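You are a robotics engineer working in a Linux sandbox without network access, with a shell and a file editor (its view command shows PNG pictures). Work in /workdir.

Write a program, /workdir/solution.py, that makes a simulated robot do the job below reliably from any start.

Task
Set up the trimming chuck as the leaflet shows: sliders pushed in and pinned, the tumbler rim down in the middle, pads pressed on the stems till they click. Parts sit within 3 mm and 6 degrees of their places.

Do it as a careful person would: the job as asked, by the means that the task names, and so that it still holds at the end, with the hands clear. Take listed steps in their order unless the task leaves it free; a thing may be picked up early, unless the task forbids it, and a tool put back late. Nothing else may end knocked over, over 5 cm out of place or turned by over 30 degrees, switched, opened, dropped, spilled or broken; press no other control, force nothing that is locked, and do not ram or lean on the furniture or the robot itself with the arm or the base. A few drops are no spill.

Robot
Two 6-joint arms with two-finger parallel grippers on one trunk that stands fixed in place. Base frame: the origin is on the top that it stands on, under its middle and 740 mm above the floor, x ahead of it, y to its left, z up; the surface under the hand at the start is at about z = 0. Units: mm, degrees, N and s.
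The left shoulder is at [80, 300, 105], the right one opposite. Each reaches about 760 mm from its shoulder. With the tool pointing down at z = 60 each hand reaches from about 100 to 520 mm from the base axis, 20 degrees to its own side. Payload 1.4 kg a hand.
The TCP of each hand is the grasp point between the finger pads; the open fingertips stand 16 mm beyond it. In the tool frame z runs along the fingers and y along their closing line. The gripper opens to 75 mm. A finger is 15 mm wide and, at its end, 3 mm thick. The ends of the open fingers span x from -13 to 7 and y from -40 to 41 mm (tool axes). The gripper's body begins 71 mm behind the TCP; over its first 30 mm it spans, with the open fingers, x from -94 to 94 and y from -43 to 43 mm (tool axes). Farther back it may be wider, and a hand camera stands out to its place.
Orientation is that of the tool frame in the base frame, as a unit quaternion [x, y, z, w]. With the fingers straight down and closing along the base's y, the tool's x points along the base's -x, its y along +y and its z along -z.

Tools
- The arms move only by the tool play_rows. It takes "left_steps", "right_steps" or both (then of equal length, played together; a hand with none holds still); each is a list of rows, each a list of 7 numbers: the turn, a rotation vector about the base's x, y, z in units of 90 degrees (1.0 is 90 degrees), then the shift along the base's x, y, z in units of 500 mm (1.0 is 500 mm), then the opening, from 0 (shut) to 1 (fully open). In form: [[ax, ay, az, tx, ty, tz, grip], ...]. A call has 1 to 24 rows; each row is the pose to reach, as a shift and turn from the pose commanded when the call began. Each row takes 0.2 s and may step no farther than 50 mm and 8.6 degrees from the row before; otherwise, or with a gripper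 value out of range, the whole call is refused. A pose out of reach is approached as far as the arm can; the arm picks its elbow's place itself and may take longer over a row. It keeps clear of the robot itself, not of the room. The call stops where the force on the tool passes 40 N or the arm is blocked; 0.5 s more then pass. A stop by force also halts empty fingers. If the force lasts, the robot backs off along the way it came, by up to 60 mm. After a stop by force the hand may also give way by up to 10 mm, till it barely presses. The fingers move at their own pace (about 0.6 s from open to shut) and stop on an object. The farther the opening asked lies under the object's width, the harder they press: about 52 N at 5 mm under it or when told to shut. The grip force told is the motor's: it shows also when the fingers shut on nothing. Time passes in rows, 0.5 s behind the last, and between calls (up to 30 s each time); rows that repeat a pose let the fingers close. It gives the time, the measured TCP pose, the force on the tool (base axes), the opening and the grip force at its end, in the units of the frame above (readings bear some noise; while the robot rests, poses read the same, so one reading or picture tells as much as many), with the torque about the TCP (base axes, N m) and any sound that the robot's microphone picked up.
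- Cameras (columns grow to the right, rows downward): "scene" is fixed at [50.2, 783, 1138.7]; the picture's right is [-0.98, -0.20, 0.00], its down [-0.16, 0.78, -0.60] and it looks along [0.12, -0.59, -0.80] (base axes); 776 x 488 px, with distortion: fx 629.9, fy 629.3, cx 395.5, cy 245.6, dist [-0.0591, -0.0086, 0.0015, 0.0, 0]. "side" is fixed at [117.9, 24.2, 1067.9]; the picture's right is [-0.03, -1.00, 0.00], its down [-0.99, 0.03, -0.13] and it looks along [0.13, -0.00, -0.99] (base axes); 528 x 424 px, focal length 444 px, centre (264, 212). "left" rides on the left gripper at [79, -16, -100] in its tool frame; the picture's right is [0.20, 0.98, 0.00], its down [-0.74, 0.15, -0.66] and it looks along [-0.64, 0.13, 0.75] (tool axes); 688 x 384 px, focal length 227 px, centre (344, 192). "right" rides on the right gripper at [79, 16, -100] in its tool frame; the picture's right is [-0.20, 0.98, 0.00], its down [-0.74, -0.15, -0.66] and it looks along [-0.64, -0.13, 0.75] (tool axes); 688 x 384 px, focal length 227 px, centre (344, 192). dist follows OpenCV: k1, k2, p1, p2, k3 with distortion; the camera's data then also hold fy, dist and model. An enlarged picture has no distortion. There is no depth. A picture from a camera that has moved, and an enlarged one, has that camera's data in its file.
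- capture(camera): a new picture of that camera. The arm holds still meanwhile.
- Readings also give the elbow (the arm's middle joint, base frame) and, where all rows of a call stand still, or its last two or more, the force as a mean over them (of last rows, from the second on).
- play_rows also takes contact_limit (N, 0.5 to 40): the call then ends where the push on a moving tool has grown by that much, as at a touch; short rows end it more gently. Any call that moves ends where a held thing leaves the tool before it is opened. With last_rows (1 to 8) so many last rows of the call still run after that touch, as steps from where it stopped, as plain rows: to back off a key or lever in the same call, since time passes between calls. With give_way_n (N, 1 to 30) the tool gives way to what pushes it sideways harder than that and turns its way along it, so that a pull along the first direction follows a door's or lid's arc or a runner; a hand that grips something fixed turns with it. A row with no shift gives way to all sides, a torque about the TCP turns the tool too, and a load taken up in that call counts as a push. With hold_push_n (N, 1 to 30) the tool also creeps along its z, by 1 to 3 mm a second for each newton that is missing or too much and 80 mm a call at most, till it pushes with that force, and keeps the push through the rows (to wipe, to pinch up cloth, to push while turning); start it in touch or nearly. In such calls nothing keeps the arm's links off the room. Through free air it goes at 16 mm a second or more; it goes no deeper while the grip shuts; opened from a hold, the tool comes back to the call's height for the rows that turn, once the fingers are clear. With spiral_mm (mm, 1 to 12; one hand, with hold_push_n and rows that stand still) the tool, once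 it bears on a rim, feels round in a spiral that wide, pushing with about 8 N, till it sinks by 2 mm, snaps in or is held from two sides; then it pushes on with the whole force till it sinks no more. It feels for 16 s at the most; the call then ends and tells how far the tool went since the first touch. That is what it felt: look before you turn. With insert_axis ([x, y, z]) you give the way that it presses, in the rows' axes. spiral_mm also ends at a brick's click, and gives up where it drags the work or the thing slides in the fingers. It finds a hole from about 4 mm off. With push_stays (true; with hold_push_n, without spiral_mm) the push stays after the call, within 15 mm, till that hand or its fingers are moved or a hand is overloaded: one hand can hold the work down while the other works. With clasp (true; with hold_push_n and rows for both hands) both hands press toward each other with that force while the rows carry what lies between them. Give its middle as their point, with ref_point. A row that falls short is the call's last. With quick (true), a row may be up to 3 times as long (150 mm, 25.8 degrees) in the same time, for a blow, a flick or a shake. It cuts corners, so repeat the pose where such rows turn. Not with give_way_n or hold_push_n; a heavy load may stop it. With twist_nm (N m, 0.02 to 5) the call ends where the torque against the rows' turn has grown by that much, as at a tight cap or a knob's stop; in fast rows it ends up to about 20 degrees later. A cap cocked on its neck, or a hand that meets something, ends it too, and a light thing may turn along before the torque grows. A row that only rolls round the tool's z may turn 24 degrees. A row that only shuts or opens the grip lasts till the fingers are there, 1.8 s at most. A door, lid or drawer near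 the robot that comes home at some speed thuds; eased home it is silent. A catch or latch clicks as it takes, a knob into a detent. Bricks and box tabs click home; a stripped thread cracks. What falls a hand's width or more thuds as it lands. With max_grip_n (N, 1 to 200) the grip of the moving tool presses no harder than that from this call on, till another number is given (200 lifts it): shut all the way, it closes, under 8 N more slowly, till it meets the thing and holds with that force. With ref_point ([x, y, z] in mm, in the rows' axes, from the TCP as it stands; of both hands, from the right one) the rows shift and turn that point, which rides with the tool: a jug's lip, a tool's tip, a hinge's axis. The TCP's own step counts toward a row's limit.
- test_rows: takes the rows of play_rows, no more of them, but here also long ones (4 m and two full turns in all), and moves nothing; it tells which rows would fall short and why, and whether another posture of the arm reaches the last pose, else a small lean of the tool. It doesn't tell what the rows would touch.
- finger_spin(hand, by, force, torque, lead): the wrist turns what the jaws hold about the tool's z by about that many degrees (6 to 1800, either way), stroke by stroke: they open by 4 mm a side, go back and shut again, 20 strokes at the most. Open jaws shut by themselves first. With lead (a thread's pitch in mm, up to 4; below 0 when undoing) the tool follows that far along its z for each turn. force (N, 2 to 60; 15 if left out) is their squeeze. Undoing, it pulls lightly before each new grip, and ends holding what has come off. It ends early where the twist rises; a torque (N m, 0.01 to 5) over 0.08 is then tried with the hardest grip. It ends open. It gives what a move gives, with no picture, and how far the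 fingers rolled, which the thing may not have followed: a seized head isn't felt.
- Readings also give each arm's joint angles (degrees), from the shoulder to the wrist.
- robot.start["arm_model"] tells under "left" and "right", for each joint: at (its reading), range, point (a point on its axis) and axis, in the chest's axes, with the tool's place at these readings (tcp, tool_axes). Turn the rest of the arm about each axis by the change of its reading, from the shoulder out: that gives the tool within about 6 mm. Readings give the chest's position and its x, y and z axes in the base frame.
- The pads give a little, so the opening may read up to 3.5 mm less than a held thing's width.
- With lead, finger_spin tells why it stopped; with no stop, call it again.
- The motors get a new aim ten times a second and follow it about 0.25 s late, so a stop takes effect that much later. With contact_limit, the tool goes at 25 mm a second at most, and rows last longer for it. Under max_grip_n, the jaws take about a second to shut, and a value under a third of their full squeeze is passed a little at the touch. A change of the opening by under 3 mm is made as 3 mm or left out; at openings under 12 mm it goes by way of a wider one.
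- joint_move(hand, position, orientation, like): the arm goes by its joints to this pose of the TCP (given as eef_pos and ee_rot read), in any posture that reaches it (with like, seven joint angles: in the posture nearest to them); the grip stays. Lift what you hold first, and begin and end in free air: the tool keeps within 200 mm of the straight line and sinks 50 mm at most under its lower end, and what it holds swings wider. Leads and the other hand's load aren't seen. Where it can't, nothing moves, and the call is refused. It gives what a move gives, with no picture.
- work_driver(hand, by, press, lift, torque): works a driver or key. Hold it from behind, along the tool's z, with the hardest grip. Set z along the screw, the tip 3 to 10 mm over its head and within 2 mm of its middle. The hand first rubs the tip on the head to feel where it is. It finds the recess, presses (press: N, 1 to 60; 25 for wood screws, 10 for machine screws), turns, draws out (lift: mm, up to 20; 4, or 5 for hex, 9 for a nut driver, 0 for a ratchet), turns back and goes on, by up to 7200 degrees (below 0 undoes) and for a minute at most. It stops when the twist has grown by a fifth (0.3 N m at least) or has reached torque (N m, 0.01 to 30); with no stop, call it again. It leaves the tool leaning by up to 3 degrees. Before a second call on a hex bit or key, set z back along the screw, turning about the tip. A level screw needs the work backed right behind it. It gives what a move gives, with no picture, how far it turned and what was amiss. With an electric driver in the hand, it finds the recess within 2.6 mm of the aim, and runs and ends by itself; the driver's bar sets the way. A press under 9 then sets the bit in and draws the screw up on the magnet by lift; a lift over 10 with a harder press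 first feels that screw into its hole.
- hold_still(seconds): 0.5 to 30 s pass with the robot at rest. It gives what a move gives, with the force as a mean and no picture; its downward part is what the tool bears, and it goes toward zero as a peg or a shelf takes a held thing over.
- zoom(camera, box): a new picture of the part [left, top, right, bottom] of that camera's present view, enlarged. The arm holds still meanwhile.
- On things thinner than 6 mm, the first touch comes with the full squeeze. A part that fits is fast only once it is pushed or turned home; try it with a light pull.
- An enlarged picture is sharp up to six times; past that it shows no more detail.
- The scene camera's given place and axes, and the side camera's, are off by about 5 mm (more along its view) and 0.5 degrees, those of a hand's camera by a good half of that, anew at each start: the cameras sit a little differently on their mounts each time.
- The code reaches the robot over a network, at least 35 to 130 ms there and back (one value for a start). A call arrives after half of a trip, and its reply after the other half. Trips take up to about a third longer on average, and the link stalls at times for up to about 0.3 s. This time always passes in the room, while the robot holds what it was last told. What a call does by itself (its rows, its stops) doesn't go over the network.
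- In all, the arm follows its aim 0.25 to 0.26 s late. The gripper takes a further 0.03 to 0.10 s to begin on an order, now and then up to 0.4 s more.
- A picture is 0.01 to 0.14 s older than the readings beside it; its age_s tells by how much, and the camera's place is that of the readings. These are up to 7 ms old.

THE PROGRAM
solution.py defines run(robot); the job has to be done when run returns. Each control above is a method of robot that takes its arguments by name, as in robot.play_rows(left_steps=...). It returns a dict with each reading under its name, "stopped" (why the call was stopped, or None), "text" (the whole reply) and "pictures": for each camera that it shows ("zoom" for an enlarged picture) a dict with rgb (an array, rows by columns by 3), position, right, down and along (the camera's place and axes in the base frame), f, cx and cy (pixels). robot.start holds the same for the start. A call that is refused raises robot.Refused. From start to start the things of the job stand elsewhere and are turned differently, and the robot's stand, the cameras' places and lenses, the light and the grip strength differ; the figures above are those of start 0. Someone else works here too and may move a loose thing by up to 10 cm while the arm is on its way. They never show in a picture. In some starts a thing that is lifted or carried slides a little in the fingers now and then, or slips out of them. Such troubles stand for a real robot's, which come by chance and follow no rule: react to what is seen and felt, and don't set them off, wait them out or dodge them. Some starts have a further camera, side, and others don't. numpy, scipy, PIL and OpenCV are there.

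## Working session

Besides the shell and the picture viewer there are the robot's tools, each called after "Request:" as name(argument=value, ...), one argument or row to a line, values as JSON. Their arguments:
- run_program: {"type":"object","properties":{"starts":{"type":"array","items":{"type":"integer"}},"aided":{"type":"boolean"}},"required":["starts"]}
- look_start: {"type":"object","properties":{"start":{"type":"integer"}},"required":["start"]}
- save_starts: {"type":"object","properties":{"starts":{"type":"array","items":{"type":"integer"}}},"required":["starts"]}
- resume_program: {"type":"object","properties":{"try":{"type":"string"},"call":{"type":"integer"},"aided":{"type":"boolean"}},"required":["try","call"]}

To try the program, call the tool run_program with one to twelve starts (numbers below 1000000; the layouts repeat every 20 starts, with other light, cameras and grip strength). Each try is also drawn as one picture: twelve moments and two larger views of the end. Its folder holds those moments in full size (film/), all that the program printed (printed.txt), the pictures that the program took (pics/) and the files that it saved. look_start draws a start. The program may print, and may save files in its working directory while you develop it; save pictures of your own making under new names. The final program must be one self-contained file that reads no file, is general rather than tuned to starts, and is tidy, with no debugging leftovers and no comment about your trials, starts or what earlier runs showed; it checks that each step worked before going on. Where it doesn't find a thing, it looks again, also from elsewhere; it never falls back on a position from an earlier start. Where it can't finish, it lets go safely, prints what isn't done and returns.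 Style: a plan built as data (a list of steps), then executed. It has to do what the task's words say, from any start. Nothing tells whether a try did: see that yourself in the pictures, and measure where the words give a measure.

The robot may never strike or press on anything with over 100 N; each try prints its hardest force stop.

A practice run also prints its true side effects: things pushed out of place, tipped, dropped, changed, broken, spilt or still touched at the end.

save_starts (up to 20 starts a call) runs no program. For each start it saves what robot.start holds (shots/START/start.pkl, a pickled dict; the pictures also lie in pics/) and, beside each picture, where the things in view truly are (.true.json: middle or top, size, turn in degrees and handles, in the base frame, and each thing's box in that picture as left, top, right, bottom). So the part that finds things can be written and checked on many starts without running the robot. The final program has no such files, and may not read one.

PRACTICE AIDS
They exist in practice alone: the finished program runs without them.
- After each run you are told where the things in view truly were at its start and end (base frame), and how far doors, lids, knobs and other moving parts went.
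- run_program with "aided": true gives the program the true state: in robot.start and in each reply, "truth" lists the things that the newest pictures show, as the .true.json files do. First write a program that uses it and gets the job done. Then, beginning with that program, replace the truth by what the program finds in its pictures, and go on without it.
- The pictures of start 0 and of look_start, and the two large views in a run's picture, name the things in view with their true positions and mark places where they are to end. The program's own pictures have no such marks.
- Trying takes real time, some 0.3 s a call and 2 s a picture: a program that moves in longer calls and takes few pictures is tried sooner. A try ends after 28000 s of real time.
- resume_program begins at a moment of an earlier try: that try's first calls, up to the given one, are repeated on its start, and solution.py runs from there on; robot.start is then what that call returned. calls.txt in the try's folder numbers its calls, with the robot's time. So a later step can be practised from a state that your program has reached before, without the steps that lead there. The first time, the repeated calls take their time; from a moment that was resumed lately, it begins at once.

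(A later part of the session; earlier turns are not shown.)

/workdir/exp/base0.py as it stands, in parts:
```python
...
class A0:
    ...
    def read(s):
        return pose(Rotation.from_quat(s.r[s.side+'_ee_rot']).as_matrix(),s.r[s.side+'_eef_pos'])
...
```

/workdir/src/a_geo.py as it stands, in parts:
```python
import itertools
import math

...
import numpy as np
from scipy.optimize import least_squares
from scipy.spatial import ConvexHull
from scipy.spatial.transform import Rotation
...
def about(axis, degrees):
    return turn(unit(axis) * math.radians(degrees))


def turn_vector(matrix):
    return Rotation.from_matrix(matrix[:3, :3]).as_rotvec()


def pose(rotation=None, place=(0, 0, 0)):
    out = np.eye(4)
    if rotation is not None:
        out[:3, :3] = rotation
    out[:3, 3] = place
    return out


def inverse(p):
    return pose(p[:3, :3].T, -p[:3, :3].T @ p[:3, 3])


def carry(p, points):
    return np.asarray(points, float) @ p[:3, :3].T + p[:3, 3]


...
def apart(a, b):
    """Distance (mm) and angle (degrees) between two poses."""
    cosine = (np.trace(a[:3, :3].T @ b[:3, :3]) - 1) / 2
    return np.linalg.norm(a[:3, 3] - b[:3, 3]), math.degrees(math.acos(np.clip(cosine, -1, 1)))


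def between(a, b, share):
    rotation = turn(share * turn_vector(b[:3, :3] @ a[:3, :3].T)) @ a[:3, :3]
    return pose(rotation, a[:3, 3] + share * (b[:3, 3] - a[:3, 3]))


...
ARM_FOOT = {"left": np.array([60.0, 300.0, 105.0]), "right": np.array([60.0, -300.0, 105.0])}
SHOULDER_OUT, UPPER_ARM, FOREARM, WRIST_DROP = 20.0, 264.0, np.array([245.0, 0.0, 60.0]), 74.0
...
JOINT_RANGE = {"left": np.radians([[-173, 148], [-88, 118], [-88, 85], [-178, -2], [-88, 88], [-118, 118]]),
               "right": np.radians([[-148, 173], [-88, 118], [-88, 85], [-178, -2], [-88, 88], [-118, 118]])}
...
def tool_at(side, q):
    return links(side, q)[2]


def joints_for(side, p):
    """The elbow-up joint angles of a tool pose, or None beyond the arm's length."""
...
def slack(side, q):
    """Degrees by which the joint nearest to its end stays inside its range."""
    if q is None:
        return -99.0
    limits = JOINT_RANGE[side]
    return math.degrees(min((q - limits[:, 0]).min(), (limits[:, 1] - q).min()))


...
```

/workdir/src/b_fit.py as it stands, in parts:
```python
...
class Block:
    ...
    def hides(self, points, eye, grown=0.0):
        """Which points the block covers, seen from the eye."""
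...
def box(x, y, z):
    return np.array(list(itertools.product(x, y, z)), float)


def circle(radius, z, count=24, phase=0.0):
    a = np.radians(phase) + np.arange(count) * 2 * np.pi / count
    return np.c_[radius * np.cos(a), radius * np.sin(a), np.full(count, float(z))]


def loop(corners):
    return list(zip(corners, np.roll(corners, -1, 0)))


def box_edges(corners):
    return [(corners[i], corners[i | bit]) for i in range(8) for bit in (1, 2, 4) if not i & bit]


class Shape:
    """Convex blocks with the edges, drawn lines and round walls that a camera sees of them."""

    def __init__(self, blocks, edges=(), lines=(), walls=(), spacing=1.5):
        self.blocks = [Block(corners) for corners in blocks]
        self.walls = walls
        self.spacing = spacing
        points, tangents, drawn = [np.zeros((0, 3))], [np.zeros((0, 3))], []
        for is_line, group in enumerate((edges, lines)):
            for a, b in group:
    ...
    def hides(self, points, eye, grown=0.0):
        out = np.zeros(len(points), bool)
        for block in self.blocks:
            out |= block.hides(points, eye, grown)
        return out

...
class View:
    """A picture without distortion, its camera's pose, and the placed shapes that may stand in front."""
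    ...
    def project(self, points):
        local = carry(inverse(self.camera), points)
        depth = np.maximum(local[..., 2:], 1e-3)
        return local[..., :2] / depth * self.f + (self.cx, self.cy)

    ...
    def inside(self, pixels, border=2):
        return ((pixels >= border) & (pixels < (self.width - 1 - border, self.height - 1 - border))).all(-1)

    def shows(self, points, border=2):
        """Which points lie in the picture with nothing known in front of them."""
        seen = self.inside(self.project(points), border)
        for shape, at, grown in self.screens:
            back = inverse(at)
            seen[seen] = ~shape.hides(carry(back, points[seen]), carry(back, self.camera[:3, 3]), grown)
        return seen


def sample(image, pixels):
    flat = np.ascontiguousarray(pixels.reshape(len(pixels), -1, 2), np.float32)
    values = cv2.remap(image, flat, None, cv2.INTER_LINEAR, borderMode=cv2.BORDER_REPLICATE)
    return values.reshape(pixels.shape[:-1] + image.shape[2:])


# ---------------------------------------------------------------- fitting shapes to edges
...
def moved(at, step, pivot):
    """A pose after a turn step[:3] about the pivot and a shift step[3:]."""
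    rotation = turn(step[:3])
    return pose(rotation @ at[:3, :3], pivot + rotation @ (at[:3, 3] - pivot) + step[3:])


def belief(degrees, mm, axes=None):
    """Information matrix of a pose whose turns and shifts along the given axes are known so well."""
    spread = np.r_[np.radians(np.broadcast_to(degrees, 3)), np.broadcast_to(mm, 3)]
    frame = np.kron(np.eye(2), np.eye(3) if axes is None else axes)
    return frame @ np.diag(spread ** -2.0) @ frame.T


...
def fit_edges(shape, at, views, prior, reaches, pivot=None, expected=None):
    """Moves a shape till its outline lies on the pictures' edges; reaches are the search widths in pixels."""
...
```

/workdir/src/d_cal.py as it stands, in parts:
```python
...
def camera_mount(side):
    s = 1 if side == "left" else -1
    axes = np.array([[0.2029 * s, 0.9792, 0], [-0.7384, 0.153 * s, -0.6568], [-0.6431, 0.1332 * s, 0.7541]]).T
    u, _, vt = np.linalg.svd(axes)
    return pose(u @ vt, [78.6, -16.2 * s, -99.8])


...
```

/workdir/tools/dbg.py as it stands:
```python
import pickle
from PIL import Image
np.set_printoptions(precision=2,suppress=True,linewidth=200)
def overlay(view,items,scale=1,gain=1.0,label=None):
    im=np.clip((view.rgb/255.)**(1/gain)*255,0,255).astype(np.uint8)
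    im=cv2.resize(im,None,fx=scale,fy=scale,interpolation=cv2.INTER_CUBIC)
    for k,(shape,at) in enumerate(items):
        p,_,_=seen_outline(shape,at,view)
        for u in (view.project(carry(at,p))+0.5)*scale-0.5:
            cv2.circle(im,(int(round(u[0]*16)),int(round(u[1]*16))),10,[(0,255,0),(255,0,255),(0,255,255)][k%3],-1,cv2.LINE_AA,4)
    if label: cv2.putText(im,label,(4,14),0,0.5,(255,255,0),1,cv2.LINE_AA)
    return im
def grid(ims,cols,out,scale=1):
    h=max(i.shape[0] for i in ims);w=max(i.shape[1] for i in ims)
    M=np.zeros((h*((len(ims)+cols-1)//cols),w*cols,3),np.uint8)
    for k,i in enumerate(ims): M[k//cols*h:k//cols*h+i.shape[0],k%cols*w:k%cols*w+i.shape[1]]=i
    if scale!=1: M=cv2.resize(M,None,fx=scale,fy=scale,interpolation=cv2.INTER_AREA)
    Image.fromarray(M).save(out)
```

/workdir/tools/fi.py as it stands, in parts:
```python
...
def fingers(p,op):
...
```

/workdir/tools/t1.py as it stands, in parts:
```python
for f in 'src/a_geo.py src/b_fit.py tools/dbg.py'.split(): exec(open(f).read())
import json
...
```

View /workdir/v/a.png

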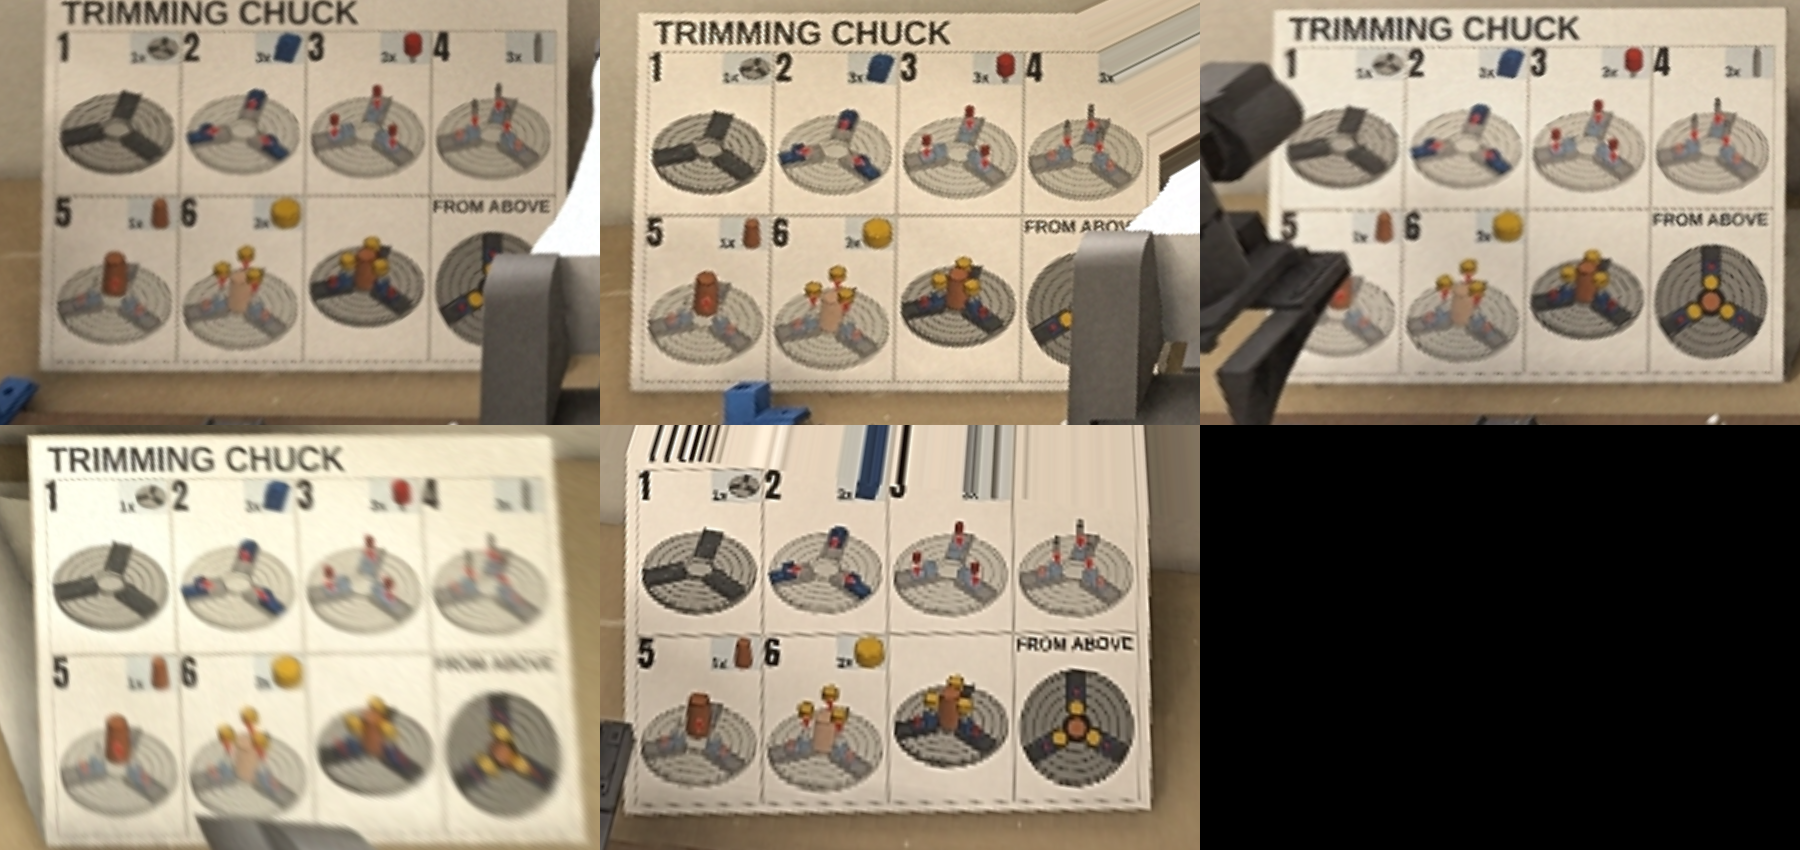

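```bash
cd /workdir && cat > src/c_shapes.py <<'E'


# ---------------------------------------------------------------- the fixture
# Every place below is in the fixture's frame: on the table under the plate's middle, x along a channel.

BOARD_TOP, PLATE_TOP, CHANNEL_FLOOR = 12.0, 28.0, 35.8
CHANNELS = [pose(about(Z, 120 * k)) for k in range(3)]
BOARD_HALF = np.array([139.2, 308.7])


def fixture_shape():
    board = box(BOARD_HALF[0] * np.array([-1, 1]), BOARD_HALF[1] * np.array([-1, 1]), (0, 11.8))
    racks = [box((-39.8, 109.4), (251.8, 277.9), (12, 27.8)), box((-25.9, 105.9), (-190.7, -158.9), (12, 25.7))]
    plate = np.vstack([circle(120, 12, 32), circle(120, 27, 32), circle(119, PLATE_TOP, 32)])
    blocks = [board, plate] + racks
    edges = [edge for edge in box_edges(board) if edge[0][2] > 1] + box_edges(racks[0]) + box_edges(racks[1])
    for radius, z in ((120, 27), (119, PLATE_TOP), (31.9, 39.9), (30.4, 39.9)):
        edges += loop(circle(radius, z, 64))
    lane = [box((32, 116.8), (-21, 21), (PLATE_TOP, CHANNEL_FLOOR))]
    lane_edges = [((116.8, -21, PLATE_TOP), (116.8, 21, PLATE_TOP)), ((116.8, -15.4, 35.8), (116.8, 15.4, 35.8))]
    lane_edges += loop(circle(3.5, CHANNEL_FLOOR, 12) + [74, 0, 0])
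    for s in (-1, 1):
        wall = [(15.4 * s, 35.8), (18 * s, 40.4), (21 * s, 40.4), (21 * s, PLATE_TOP)]
        lane += [np.array([(x, y, z) for x in (60, 116.8) for y, z in wall]),
                 box((32, 60), (15.4 * s, 21 * s), (35.8, 40.4)), box((32, 60), (11.8 * s, 21 * s), (40.4, 43.5))]
        lane_edges += [((60 if z > PLATE_TOP else 32, y, z), (116.8, y, z)) for y, z in wall]
        lane_edges += [((116.8, 21 * s, PLATE_TOP), (116.8, 21 * s, 40.4)), ((32, 21 * s, PLATE_TOP), (32, 21 * s, 43.5))]
        lane_edges += loop(np.array([(32, 11.8 * s, 43.5), (60, 11.8 * s, 43.5), (60, 21 * s, 43.5), (32, 21 * s, 43.5)]))
    for channel in CHANNELS:
        blocks += [carry(channel, block) for block in lane]
        edges += [carry(channel, edge) for edge in lane_edges]
    lines = [edge for radius in (50, 70, 90, 110) for edge in loop(circle(radius, 28.1, 28))]
    return Shape(blocks, edges, lines, spacing=2.9)


def plate_shades():
    """Points on and round the plate, and how light each looks."""
    points = np.vstack([circle(r, PLATE_TOP, count, 7) for r, count in
                        ((15, 6), (46, 24), (64, 36), (82, 48), (98, 48), (111, 48), (127, 48), (135, 48))])
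    lanes = [carry(inverse(channel), points) for channel in CHANNELS]
    in_lane = np.any([(lane[:, 0] > 32) & (abs(lane[:, 1]) < 21) for lane in lanes], 0)
    on_board = np.hypot(points[:, 0], points[:, 1]) > 120
    points[:, 2] = np.select([on_board, in_lane], [BOARD_TOP, CHANNEL_FLOOR], PLATE_TOP)
    return points, np.select([on_board, in_lane], [0.2, 0.0], 1.0)


FIXTURE = fixture_shape()
PLATE_SHADES = plate_shades()
RING = Shape([np.vstack([circle(32, PLATE_TOP, 16), circle(32, 40, 16)])])
TABLE = Shape([box((-900, 900), (-1200, 1200), (-40, 0))])
CAMERA_POLE = Shape([np.vstack([circle(60, 0, 12), circle(60, 500, 12)])])
ARM_BASE = Shape([np.vstack([circle(55, 0, 12), circle(55, 150, 12)]), box((-45, 45), (-110, 110), (0, 22))])


# ---------------------------------------------------------------- the leaflet
# Its origin is the middle of the sheet's foot; the sheet leans back along x.

def on_sheet(across, up):
    return np.stack(np.broadcast_arrays(0.469 * np.asarray(up), 210.0 - across, 0.883 * np.asarray(up) + 1), -1)


DRAWINGS = [(58.5 + 101 * k, 192, 34, 0.5 if k else 0.3) for k in range(4)] + [
    (58.5, 54, 34, 0.6), (159.5, 51, 34, 0.6), (260.5, 68, 34, 0.1), (361.5, 66, 46, 0.0)]


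def leaflet_shape():
    sheet = on_sheet(np.array([0, 420, 420, 0]), [0, 0, 297, 297])
    lines = [on_sheet(np.array([8, 412]), up) for up in (8, 138.5, 269)]
    lines += [on_sheet(8 + 101 * k, [8, 269]) for k in range(5)]
    return Shape([np.vstack([sheet, sheet[:2] + [193, 0, 0]])], loop(sheet), lines, spacing=4)


def leaflet_shades():
    """Points on the sheet and on the table before it, and how light each looks."""
    across, up = (a.ravel() for a in np.meshgrid(np.arange(5, 420, 14.0), np.arange(4, 240, 14.0)))
    shades = np.ones(len(up))
    for x, y, height, shade in DRAWINGS:
        shades[np.hypot((across - x) / 46, (up - y) / height) < 1] = shade
    table = np.array(list(itertools.product((-4, -10), np.arange(-205, 210, 10.0), (0,))))
    return np.vstack([on_sheet(across, up), table]), np.r_[shades, np.full(len(table), 0.5)]


LEAFLET = leaflet_shape()
LEAFLET_SHADES = leaflet_shades()


# ---------------------------------------------------------------- the hand, in its tool frame

FULL_OPENING, FINGERTIP = 75.0, 16.3
FINGER_SECTIONS = [(FINGERTIP, -4.4, 0, 2.7), (-11, -29, 0.8, 7.6), (-40, -58, 2.4, 20), (-54, -95, 3, 28), (-70, -95, 3, 30)]
FINGER = [np.vstack([box((back, 7), (inner, outer), (z,)) for z, back, inner, outer in pair])
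          for pair in zip(FINGER_SECTIONS, FINGER_SECTIONS[1:])]
PALM = [box((-95, 8), (-48, 48), (-108, -70)), np.vstack([circle(32, z, 8) - [44, 0, 0] for z in (-108, -150)])]


def on_both_fingers(points, opening):
    points = np.asarray(points, float) + [0, opening / 2, 0]
    return [points, points * [1, -1, 1]]


@functools.lru_cache(None)
def hand_shape(opening):
    return Shape([block for section in FINGER for block in on_both_fingers(section, opening)] + PALM)


def open_fingers():
    """The outline that a hand's camera sees of its fully open fingers."""
    outline = [(7, 22.97, -48), (7, 7.63, -11.1), (7, 2.72, FINGERTIP), (7, 0, FINGERTIP), (-4.4, 0, FINGERTIP),
               (-19, 0.11, 0), (-39.4, 1.62, -22), (-57.9, 3.0, -40)]
    edges = [edge for finger in on_both_fingers(outline, FULL_OPENING) for edge in zip(finger, finger[1:])]
    return Shape([box((-1, 1), (-1, 1), (200, 201))], edges, spacing=0.75)


OPEN_FINGERS = open_fingers()
FINGER_SKIN = np.vstack([skin(section, 3.5 if k == 0 else 8) for k, section in enumerate(FINGER)])
PALM_SKIN = np.vstack([skin(block, 12) for block in PALM])
CAMERA_SKIN = np.vstack([skin(box((66, 99), (-31, 0), (-124, -90)), 12), np.linspace((-15, 0, -135), (70, -16, -115), 8)])


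@functools.lru_cache(None)
def hand_skin(side, opening):
    """Points all over a hand, and the room that each needs round it."""
    camera = CAMERA_SKIN * [1, 1 if side == "left" else -1, 1]
    points = np.vstack(on_both_fingers(FINGER_SKIN, opening) + [PALM_SKIN, camera])
    return points, np.interp(points[:, 2], [-70, -11, FINGERTIP], [7, 2.5, 1])
E
python - <<'E'
s=open('src/a_geo.py').read()
s=s.replace("import itertools\n","import functools\nimport itertools\n").replace("from scipy.optimize import least_squares\n","")
open('src/a_geo.py','w').write(s)
s=open('src/b_fit.py').read()
s=s.replace('''class Shape:
''','''def skin(corners, spacing):
    """Points all over the convex solid with these corners."""
    points = []
    for face in corners[ConvexHull(corners).simplices]:
        count = int(np.linalg.norm(face - np.roll(face, 1, 0), axis=1).max() / spacing) + 1
        points += [np.array([i, j, count - i - j]) @ face / count for i in range(count + 1) for j in range(count + 1 - i)]
    points = np.vstack([corners, points])
    first = np.unique(np.floor(points / spacing), axis=0, return_index=True)[1]
    return points[np.union1d(first, np.arange(len(corners)))]


class Shape:
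''')
s=s.replace('''            seen[seen] = ~shape.hides(carry(back, points[seen]), carry(back, self.camera[:3, 3]), grown)
        return seen
''','''            seen[seen] = ~shape.hides(carry(back, points[seen]), carry(back, self.camera[:3, 3]), grown)
        return seen

    def silhouette(self, shape, at):
        mask = np.zeros((self.height, self.width), np.uint8)
        for block in shape.blocks:
            pixels = np.clip(self.project(carry(at, block.corners)), -4000, 4000)
            cv2.fillConvexPoly(mask, cv2.convexHull((pixels * 4).astype(np.int32)), 1, shift=2)
        return mask
''')
s+='''

# ---------------------------------------------------------------- searching pictures

def in_batches(score, poses, points):
    """Scores for many poses of a set of points."""
    poses = np.asarray(poses)
    return np.concatenate([score(points @ batch[:, :3, :3].transpose(0, 2, 1) + batch[:, None, :3, 3])
                           for batch in np.array_split(poses, len(poses) // 500 + 1)])


def shade_match(view, shaded, poses):
    """How well light and dark in the picture go with those of shaded points at each of the poses."""
    points, shades = shaded
    if "shades" not in view.layers:
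        grey = np.log(cv2.GaussianBlur(view.rgb.mean(2, dtype=np.float32), (0, 0), 2) + 20)
        free = 1 - np.max([view.silhouette(shape, at) for shape, at, _ in view.screens], 0)
        view.layers["shades"] = np.dstack([grey, np.pad(free[2:-2, 2:-2], 2)]).astype(np.float32)

    def score(placed):
        grey, free = np.moveaxis(sample(view.layers["shades"], view.project(placed)), -1, 0)
        count = free.sum(1, keepdims=True) + 1e-3
        a, b = (free * (v - (v * free).sum(1, keepdims=True) / count) for v in (grey, shades))
        return (a * b).sum(1) / np.sqrt(((a * a).sum(1) + 0.02 * count[:, 0]) * (b * b).sum(1) + 1) * free.mean(1) ** 0.5

    return in_batches(score, poses, points)


def edge_match(view, shape, poses):
    """How strong the picture's edges are along a shape's edges at each of some poses that differ little."""
    grey = cv2.GaussianBlur(np.log(view.rgb.mean(2, dtype=np.float32) + 20), (0, 0), 2)
    slopes = np.dstack(np.gradient(grey)[::-1])
    points, tangents = shape.points[::3], shape.tangents[::3]
    along = view.project(carry(poses[0], points + 0.1 * tangents)) - view.project(carry(poses[0], points))
    normals = np.c_[-along[:, 1], along[:, 0]] / np.linalg.norm(along, axis=1, keepdims=True)

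    def score(placed):
        pixels = view.project(placed)
        strength = abs((sample(slopes, pixels) * normals).sum(-1)) * view.inside(pixels)
        return (strength / (strength + 0.02)).mean(1)

    return in_batches(score, poses, points)


def climb(score, at, pivot, degrees, mm):
    """The best-scoring pose near a first guess, by drawing poses in ever narrower clouds."""
    chance = np.random.default_rng(0)
    spread = np.r_[np.radians(np.broadcast_to(degrees, 3)), np.broadcast_to(mm, 3)]
    mean, cloud = np.zeros(6), np.eye(6)
    for _ in range(8):
        steps = chance.multivariate_normal(mean, cloud, 200)
        scores = score([moved(at, step * spread, pivot) for step in steps]) - 0.002 * (steps ** 2).sum(1)
        best = steps[np.argsort(-scores)[:20]]
        mean, cloud = best.mean(0), 1.4 * np.cov(best.T) + 0.002 * np.eye(6)
    return moved(at, mean * spread, pivot)


def flat_poses(xs, ys, yaws):
    return [pose(rotation, (x, y, 0)) for rotation in (about(Z, yaw) for yaw in yaws) for x in xs for y in ys]
'''
open('src/b_fit.py','w').write(s)
E
cat > src/e_find.py <<'E'


# ---------------------------------------------------------------- finding the fixture, the leaflet, the fingers

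def find_fixture(view):
    """Fits the fixture in a view whose camera is known only roughly, in the robot's frame."""
    poses = flat_poses(np.arange(180, 520, 12), np.arange(-280, 281, 12), np.arange(-60, 60, 12))
    match = functools.partial(shade_match, view, PLATE_SHADES)
    at = poses[match(poses).argmax()]
    at = climb(match, at, at[:3, 3], (3, 3, 5), (8, 8, 12))
    fits = [fit_edges(FIXTURE, at @ channel, [view], belief(3, 8), [8, 6, 4, 3, 2]) for channel in CHANNELS]
    return max(fits, key=lambda fit: fit.count * fit.support)


def find_leaflet(views):
    def match(poses):
        return sum(shade_match(view, LEAFLET_SHADES, poses) for view in views)

    poses = flat_poses(np.arange(145, 290, 8), np.arange(-240, 241, 12), np.arange(-24, 25, 4))
    at = climb(match, poses[match(poses).argmax()], 200 * X, (0.01, 0.01, 3), (6, 8, 0.01))
    return fit_edges(LEAFLET, at, views, belief((0.05, 0.05, 2), (5, 5, 0.1)), [6, 4, 3, 2])


def find_fingers(views):
    """Fits the open fingers in views whose cameras stand where they are meant to, in the tool frame."""
    camera = views[0].camera
    across = np.arange(-10, 10.1, 0.7)
    poses = [pose(None, camera[:3, :3] @ shift) for shift in itertools.product(across, across, np.arange(-12, 13, 3))]
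    at = poses[sum(edge_match(view, OPEN_FINGERS, poses) for view in views).argmax()]
    return fit_edges(OPEN_FINGERS, at, views, belief(0.3, 4), [7, 5, 3, 2], pivot=camera[:3, 3])
E
cat > tools/env.py <<'E'
import glob,time,json,sys,os
for f in sorted(glob.glob('/workdir/src/*.py')): exec(compile(open(f).read(),f,'exec'))
exec(open('/workdir/tools/dbg.py').read())
def rd(r,s): return pose(Rotation.from_quat(r[s+'_ee_rot']).as_matrix(),r[s+'_eef_pos'])
E
cat > tools/t2.py <<'E'
exec(open('tools/env.py').read())
log=pickle.load(open('runs/004_start0/log.pkl','rb')); L=[(l['pic2'],l['r2'],l['side']) for l in log[::4]]
for s in (1,7,11):
    lg,_=pickle.load(open(f'runs/008_start{s}/log.pkl','rb')); L+=[(l['full'],l['r'],l['side']) for l in lg[::3]]
    for l in lg[::3]:
        v=View(l['zoom']); v.camera=camera_mount(l['side']); t=time.time(); F=find_fingers([v]); c=inverse(F.at)@v.camera
        print(s,l['side'],round(F.support,2),c[:3,3]-v.camera[:3,3],np.degrees(turn_vector(F.at)),carry(F.at,[0,0,10]),round(time.time()-t,2))
ims=[]
for p,r,side in L:
    v=View(p); v.screens=[(hand_shape(75),rd(r,side),3)]; t=time.time(); F=find_fixture(v); t1=time.time()-t
    v.camera=inverse(F.at)@v.camera; v.screens=[(hand_shape(75),inverse(F.at)@rd(r,side),3)]; t=time.time(); G=find_leaflet([v])
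    print(round(F.support,2),F.count,F.at[:3,3],np.degrees(turn_vector(F.at)),round(t1,2),'| %.2f %d'%(G.support,G.count),G.at[:3,3],np.degrees(turn_vector(G.at))[2].round(1),round(time.time()-t,2))
    ims.append(overlay(v,[(FIXTURE,np.eye(4)),(LEAFLET,G.at)]))
grid(ims[-6:],3,'v/a.png',.9)
E
python tools/t2.py
```

```text
1 left 0.92 [-1.59  1.02  1.73] [0.15 0.2  0.18] [ 1.92 -1.55  8.57] 0.13
1 right 0.98 [ 0.17 -2.55 -2.06] [ 0.01 -0.12 -0.03] [-0.41  2.56 11.89] 0.11
7 left 0.9 [ 1.61 -0.48 -0.16] [-0.18 -0.25 -0.14] [-2.04  1.01  9.76] 0.11
7 right 0.98 [-2.78 -4.24  2.14] [ 0.11 -0.32 -0.05] [2.17 4.1  7.41] 0.11
11 left 0.95 [2.08 3.35 4.48] [ 0.15 -0.07 -0.07] [-2.2  -3.52  5.45] 0.11
11 right 0.94 [ 3.39 -0.27 -7.6 ] [ 0.1  -0.12  0.12] [-3.6 -0.1 17.4] 0.11
0.91 1381 [365.14  43.75  -0.15] [ 0.42 -3.49 -0.95] 0.53 | 0.68 244 [181.88  13.83   0.03] 5.2 0.37
0.93 1436 [367.12  43.85   2.47] [ 0.33 -3.66 -0.4 ] 0.46 | 0.65 235 [182.91  13.21   0.05] 5.3 0.35
0.94 1448 [363.78  38.12   4.55] [-0.24 -3.55 -1.04] 0.55 | 0.83 163 [181.07  12.03   0.01] 5.1 0.35
0.88 1313 [363.85  39.88   3.94] [ 0.23 -3.58 -0.62] 0.55 | 0.57 193 [181.75  11.47   0.01] 5.7 0.38
0.97 1339 [363.21  37.31   4.72] [-0.33 -3.58 -0.95] 0.44 | 0.84 107 [180.42  10.57   0.  ] 5.5 0.35
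0.91 1523 [364.83  47.94   1.31] [ 0.64 -3.43 -1.09] 0.46 | 0.78 220 [182.37  13.07   0.02] 5.3 0.33
0.44 567 [357.6   66.82   7.62] [ -2.73  -7.18 121.58] 0.49 | 0.32 9 [144.59 -62.4    0.  ] -24.4 0.33
0.92 1325 [354.89  66.55   7.38] [ 2.7  -2.83  0.86] 0.43 | 0.73 201 [184.9   14.99   0.01] 5.2 0.34
0.94 1350 [359.53  68.49   7.41] [ 2.68 -3.08  0.75] 0.42 | 0.64 365 [183.05  13.48   0.07] 5.1 0.35
0.88 1464 [360.77  71.34   7.26] [ 2.93 -2.97  0.62] 0.45 | 0.67 370 [182.58  13.24   0.07] 5.4 0.36
0.93 1409 [359.8   68.46   6.98] [ 2.69 -3.05  0.59] 0.42 | 0.75 304 [183.22  13.54   0.07] 5.5 0.35
0.87 1443 [354.22  61.38  -1.1 ] [3.08 0.64 1.37] 0.48 | 0.70 213 [192.36  34.77   0.03] -1.0 0.34
0.83 1492 [353.22  57.36   0.83] [ 0.89 -0.32  1.03] 0.47 | 0.82 140 [194.21 137.4    0.  ] -1.2 0.34
0.78 1303 [360.76  46.84   3.28] [ 1.05 -2.24 -1.16] 0.45 | 0.63 175 [180.41   3.33   0.02] 5.4 0.35
0.77 1358 [350.69  49.75   2.96] [ 1.06  0.35 -3.22] 0.47 | 0.59 198 [178.47   2.     0.04] 6.0 0.37
0.82 1366 [349.47  28.13  10.42] [-3.51 -0.95 -1.8 ] 0.51 | 0.72 204 [187.93  88.53   0.02] -2.5 0.39
0.82 1470 [355.81  46.26 -10.29] [-0.35  2.18 -1.01] 0.54 | 0.22 33 [189.57 258.32   0.  ] 19.2 0.38
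```

View /workdir/v/a.png

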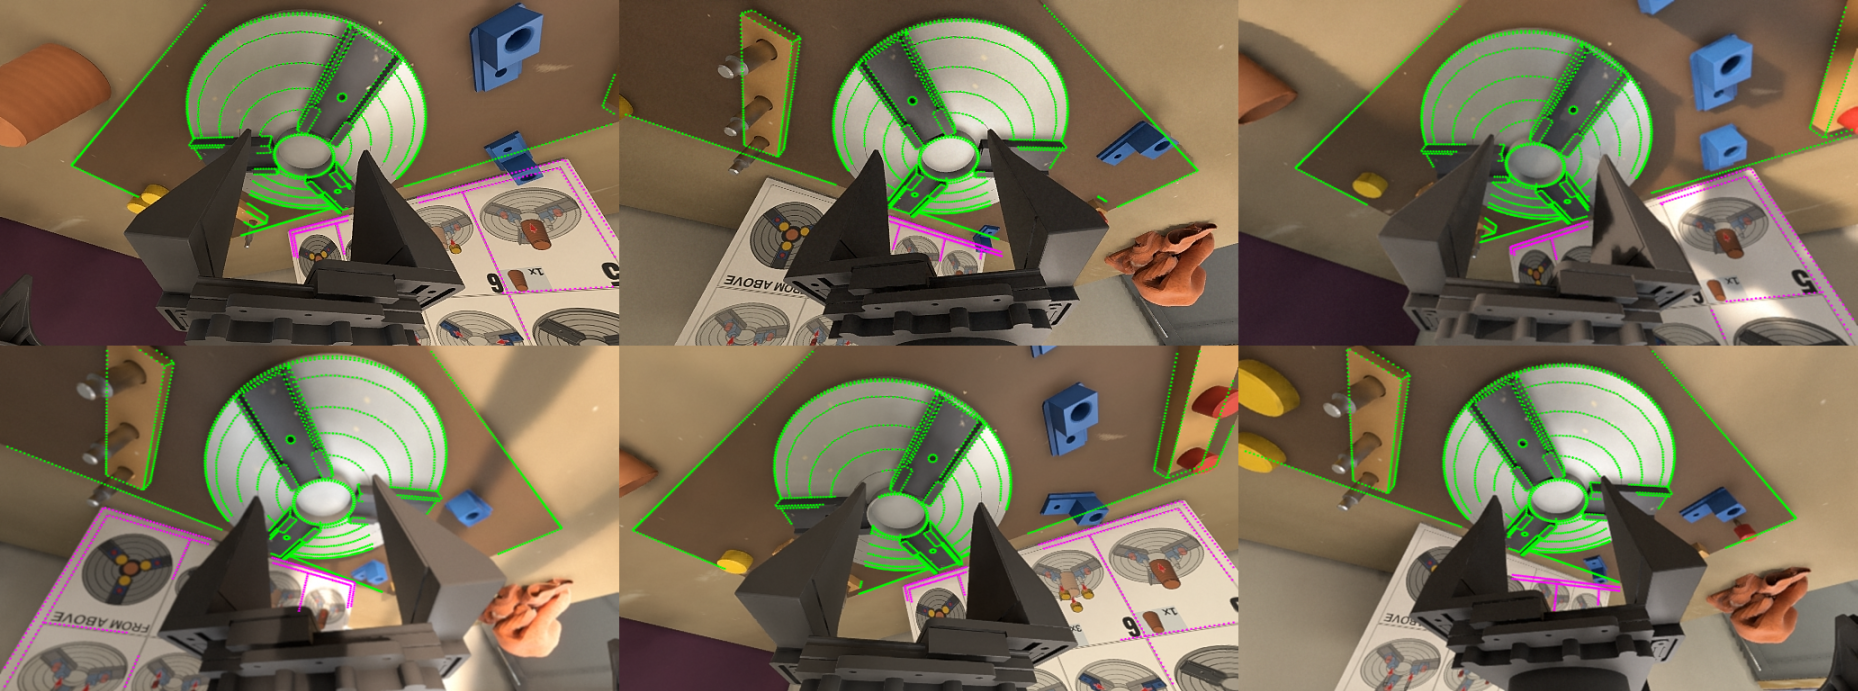

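```bash
cd /workdir && cat > src/d_cal.py <<'E'


# ---------------------------------------------------------------- arm calibration

def camera_mount(side):
    s = 1 if side == "left" else -1
    axes = np.array([[0.2029 * s, 0.9792, 0], [-0.7384, 0.153 * s, -0.6568], [-0.6431, 0.1332 * s, 0.7541]]).T
    u, _, vt = np.linalg.svd(axes)
    return pose(u @ vt, [78.6, -16.2 * s, -99.8])


def gravity_levers(q):
    """How hard the hand's weight bears on each joint, as a share of the most it can."""
    wrist = -150 * math.sin(q[1] + q[2] + q[3])
    elbow = wrist + FOREARM[0] * math.cos(q[1] + q[2]) + FOREARM[2] * math.sin(q[1] + q[2])
    return np.array([0, (elbow + UPPER_ARM * math.sin(q[1])) / 400, elbow / 300, wrist / 120, 0, 0])


class Calibration:
    """Where an arm truly is in the fixture's frame at given joint readings, learnt from its camera's views.

    Unknowns: the six joints' offsets and sags, the tilt and shift of the arm's foot."""

    SPREAD = np.r_[np.radians([4] + [2.5] * 5), np.radians([0.6] * 6), np.radians([0.15, 0.15, 0.01]), 25, 25, 2]
    SCATTER = np.r_[np.radians([0.15] * 3), [0.5] * 3]

    def __init__(self, side):
        self.side = side
        self.mount = camera_mount(side)
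        self.restart(np.eye(4))

    def restart(self, base):
        self.first_base = self.base = base
        self.x = np.zeros(len(self.SPREAD))
        self.covariance = np.diag(self.SPREAD ** 2)
        self.sightings = []

    def foot(self):
        return carry(self.base, ARM_FOOT[self.side])

    def links(self, q):
        bent = q + self.x[:6]
        points, axes, tool = links(self.side, bent + self.x[6:12] * gravity_levers(bent))
        return carry(self.base, points), axes @ self.base[:3, :3].T, self.base @ tool

    def joints(self, tool):
        """The readings at which the tool truly has this pose, or None."""
        q = joints_for(self.side, inverse(self.base) @ tool)
        return None if q is None else q - self.x[:6] - self.x[6:12] * gravity_levers(q)

    def camera(self, q):
        """The camera's pose, and how each unknown turns and shifts it."""
        points, axes, tool = self.links(q)
        camera = tool @ self.mount
        joint = np.r_[axes.T, np.cross(axes, camera[:3, 3] - points).T]
        foot = np.eye(6)
        foot[3:, :3] = np.cross(np.eye(3), camera[:3, 3] - points[0]).T
        return camera, np.c_[joint, joint * gravity_levers(q), foot]

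    def doubt(self, q):
        terms = self.camera(q)[1]
        return terms @ self.covariance @ terms.T + np.diag(self.SCATTER ** 2)

    def learn(self, q, camera, information):
        scatter = np.linalg.inv(information + 1e-6 * np.eye(6)) + np.diag(self.SCATTER ** 2)
        self.sightings = [s for s in self.sightings if abs(s[0] - q).max() > 0.05][-59:]
        self.sightings.append((q, camera, np.linalg.inv(scatter)))
        for _ in range(3 if len(self.sightings) < 6 else 1):
            self.solve()

    def solve(self):
        information = np.diag(self.SPREAD ** -2.0)
        pull = -information @ self.x
        for q, camera, weight in self.sightings:
            guess, terms = self.camera(q)
            miss = np.r_[turn_vector(camera @ inverse(guess)), camera[:3, 3] - guess[:3, 3]]
            if len(self.sightings) > 5:
                weight = weight / (1 + miss @ weight @ miss / 30)
            information += terms.T @ weight @ terms
            pull += terms.T @ weight @ miss
        self.covariance = np.linalg.inv(information)
        self.x = self.x + self.covariance @ pull
        self.base = moved(self.first_base, self.x[12:], carry(self.first_base, ARM_FOOT[self.side]))
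E
cat > src/f_arm.py <<'E'


# ---------------------------------------------------------------- moving an arm

class Setback(Exception):
    """A move that didn't go as meant; the step that made it may be tried again."""


class Arm:
    """One arm. Its joints are soft and stick, so each is commanded past its goal by what it is known to trail."""

    STIFFNESS = np.array([80, 80, 80, 10, 10, 10.0])
    FRICTION = np.radians([0.25, 0.6, 0.6, 0.4, 0.4, 0.35])

    def __init__(self, robot, side):
        self.robot, self.side = robot, side
        self.calibration = Calibration(side)
        self.trim = np.eye(4)
        self.grip = FULL_OPENING
        self.load = None
        self.heard = []
        self.sag, self.friction, self.sense = np.zeros(6), self.FRICTION.copy(), np.zeros(6)
        self.lag_doubt = np.tile(np.diag(np.radians([0.6, 0.2]) ** 2), (6, 1, 1))
        self.read(robot.start)
        self.aim = self.q

    def read(self, reply):
        told = pose(Rotation.from_quat(reply[self.side + "_ee_rot"]).as_matrix(), reply[self.side + "_eef_pos"])
        q = joints_for(self.side, told)
        self.q = self.q if q is None else q
        self.opening = reply[self.side + "_opening"]
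        self.force = np.array(reply[self.side + "_ft_force"])
        self.reply = reply

    def tool(self, q=None):
        return self.trim @ self.calibration.links(self.q if q is None else q)[2]

    def camera(self):
        return self.tool() @ self.calibration.mount

    def joints(self, tool):
        """The readings for a tool pose, or None where the arm can't take it."""
        q = self.calibration.joints(inverse(self.trim) @ tool)
        return q if slack(self.side, q) > 1.5 else None

    def line(self, start, end, step=10):
        """Readings along a straight move of the tool, or None."""
        distance, degrees = apart(start, end)
        count = int(max(distance / step, degrees / 4)) + 1
        path = [self.joints(between(start, end, (k + 1) / count)) for k in range(count)]
        return None if any(q is None for q in path) else path

    def rebase(self):
        """Commands the arm to where it stands, so that its command is known again."""
        told = tool_at(self.side, self.q + self.sag)
        try:
            self.read(self.robot.joint_move(hand=self.side, position=told[:3, 3].tolist(),
                                            orientation=Rotation.from_matrix(told[:3, :3]).as_quat().tolist()))
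        except self.robot.Refused:
            print(f"The {self.side} arm goes on from its last command.")
        self.aim = joints_for(self.side, told)

    def play(self, aims, **options):
        """Commands the joints through these angles, in rows that are short enough."""
        limits = JOINT_RANGE[self.side]
        rows, last = [], self.aim
        for aim in np.clip(aims, limits[:, 0], limits[:, 1]):
            distance, degrees = apart(tool_at(self.side, last), tool_at(self.side, aim))
            count = int(max(distance / 36, degrees / 6.5, abs(aim - last).max() / 0.12)) + 1
            rows += list(np.linspace(last, aim, count + 1)[1:])
            last = aim
        for first in range(0, len(rows), 24):
            start = tool_at(self.side, self.aim)
            steps = [[*turn_vector(p @ inverse(start)) / (math.pi / 2), *(p[:3, 3] - start[:3, 3]) / 500,
                      self.grip / FULL_OPENING] for p in (tool_at(self.side, row) for row in rows[first:first + 24])]
            self.read(self.robot.play_rows(**{self.side + "_steps": np.array(steps).tolist()}, **options))
            self.aim = rows[first:first + 24][-1]
            if self.reply["stopped"]:
                reason = self.reply["stopped"]
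                self.rebase()
                raise Setback(f"the {self.side} arm was stopped: {reason}")

    def follow(self, path, rest=1):
        """Moves through free air along joint angles, and learns how far each joint trails."""
        aims, before, last = [], self.q, self.q
        for q in path:
            moving = abs(q - last) > np.radians(0.12)
            self.sense = np.where(moving, np.sign(q - last), self.sense)
            last = np.where(moving, q, last)
            aims.append(q + self.sag + self.friction * self.sense * np.where(last == before, 0.5, 1))
        self.play(aims + aims[-1:] * rest)
        self.learn_lag(self.q - before)

    def learn_lag(self, travel):
        """A Kalman step for each joint's sag and friction, from how far it ended behind its command."""
        for j in range(6):
            self.lag_doubt[j, 0, 0] += (0.015 * np.linalg.norm(travel)) ** 2 + np.radians(0.06) ** 2
            terms = np.array([1, self.sense[j]])
            miss = self.aim[j] - self.q[j] - terms @ (self.sag[j], self.friction[j])
            if abs(travel[j]) > np.radians(0.2) or miss * self.sense[j] > 0:
                spread = self.lag_doubt[j] @ terms
                gain = spread / (terms @ spread + np.radians(0.17) ** 2)
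                self.sag[j] += gain[0] * miss
                self.friction[j] = max(self.friction[j] + gain[1] * miss, np.radians(0.1))
                self.lag_doubt[j] -= np.outer(gain, spread)

    def glide(self, goal, step=10, rest=1):
        path = self.line(self.tool(), goal, step)
        if path is None:
            raise Setback(f"the {self.side} arm can't reach")
        self.follow(path, rest)

    def set_grip(self, opening, **options):
        self.grip = float(np.clip(opening, 0, FULL_OPENING))
        self.play([self.aim] * 3, **options)

    def jacobian(self, point):
        """How each joint shifts a point that rides with the tool (mm a radian), and how it turns the tool."""
        points, axes, _ = self.calibration.links(self.q)
        return np.cross(axes, point - points).T, axes.T

    def lead_for(self, force, point):
        """How far to command each joint past its place so that the tool pushes at a point with a force."""
        return self.jacobian(point)[0].T @ force / 1000 / self.STIFFNESS
E
cat > src/g_room.py <<'E'


# ---------------------------------------------------------------- keeping clear

class Obstacles:
    """Placed shapes that an arm has to keep clear of."""

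    def __init__(self, placed):
        self.planes, middles, halves = [], [], []
        for shape, at, grown in placed:
            for block in shape.blocks:
                normals = block.planes[:, :3] @ at[:3, :3].T
                self.planes.append((normals, block.planes[:, 3] - normals @ at[:3, 3] - grown))
                corners = carry(at, block.corners)
                middles.append((corners.max(0) + corners.min(0)) / 2)
                halves.append((corners.max(0) - corners.min(0)) / 2 + grown)
        self.middles, self.halves = np.array(middles), np.array(halves)

    def room(self, points, needs, enough=12.0):
        """The least room that any point has beyond what it needs, counted up to enough."""
        reach = needs.max() + enough
        low, high = points.min(0), points.max(0)
        near = (abs(self.middles - (low + high) / 2) < self.halves + (high - low) / 2 + reach).all(1)
        for k in np.flatnonzero(near):
            normals, offsets = self.planes[k]
            gaps = np.maximum((abs(points - self.middles[k]) - self.halves[k]).max(1), -50) - needs
            close = gaps < enough
            if close.any():
                enough = min(enough, np.maximum((points[close] @ normals.T + offsets).max(1) - needs[close], gaps[close]).min())
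        return enough

    def hand_room(self, arm, q, opening, load=None, enough=12.0):
        """The room round an arm at these readings, and round what it carries (points in the tool frame)."""
        (_, shoulder, elbow, knuckle, wrist, _), axes, tool = arm.calibration.links(q)
        points, needs = hand_skin(arm.side, round(opening))
        points = carry(tool, points)
        for group in (points[:, 2] < 60, points[:, 2] >= 60):
            if group.any():
                enough = self.room(points[group], needs[group], enough)
        along = np.clip((points[::8] - shoulder) @ (elbow - shoulder) / UPPER_ARM ** 2, 0, 1)
        enough = min(enough, np.linalg.norm(points[::8] - shoulder - np.outer(along, elbow - shoulder), axis=1).min() - 50)
        limbs = np.vstack([np.linspace(elbow, knuckle, 7), wrist, wrist + 45 * axes[4]])
        enough = self.room(limbs, np.full(len(limbs), 48.0), enough)
        if load is not None:
            enough = self.room(carry(tool, load), np.ones(len(load)), enough)
        return enough


def route(arm, goal, obstacles):
    """Joint angles that lead an arm, with what it holds, to the goal through free air; None where none are found."""
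    opening, load = max(arm.grip, arm.opening), arm.load and arm.load.skin_in_hand()
    room = functools.partial(obstacles.hand_room, arm, opening=opening, load=load)
    margins = {id(q): min(room(q) - 1, 10) for q in (arm.q, goal)}
    verdicts = {}

    def clear(a, b):
        if (id(a), id(b)) not in verdicts:
            count = int((abs(b - a) * (450, 450, 350, 250, 200, 130)).sum() / 18) + 1
            shares = sorted((np.arange(count) + 1) / count, key=lambda share: -(round(share * count) & -round(share * count)))
            verdicts[id(a), id(b)] = all(
                room(a + share * (b - a)) >= min(10, margins.get(id(a), 10) + share * count, margins.get(id(b), 10) + (1 - share) * count)
                for share in shares)
        return verdicts[id(a), id(b)]

    def raised(q):
        lifts = [(0, 0, 0), (-7, 0, 3), (-14, 0, 6), (-18, 12, 4), (-24, 0, 8), (-30, 18, 4), (-38, 8, 8)]
        limits = JOINT_RANGE[arm.side] + [0.05, -0.05]
        return [q] + [np.clip(q + np.radians([0, *lift, 0, 0]), *limits.T) for lift in lifts[1:]]

    ups, downs = raised(arm.q), raised(goal)
    for i, k in sorted(itertools.product(range(len(ups)), repeat=2), key=lambda pair: max(pair) + sum(pair)):
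        corners = [arm.q] + ups[1:][i - 1:i] + downs[1:][k - 1:k] + [goal]
        if all(clear(a, b) for a, b in zip(corners, corners[1:])):
            return corners[1:]
    return None
E
```

```text
(no output)
```

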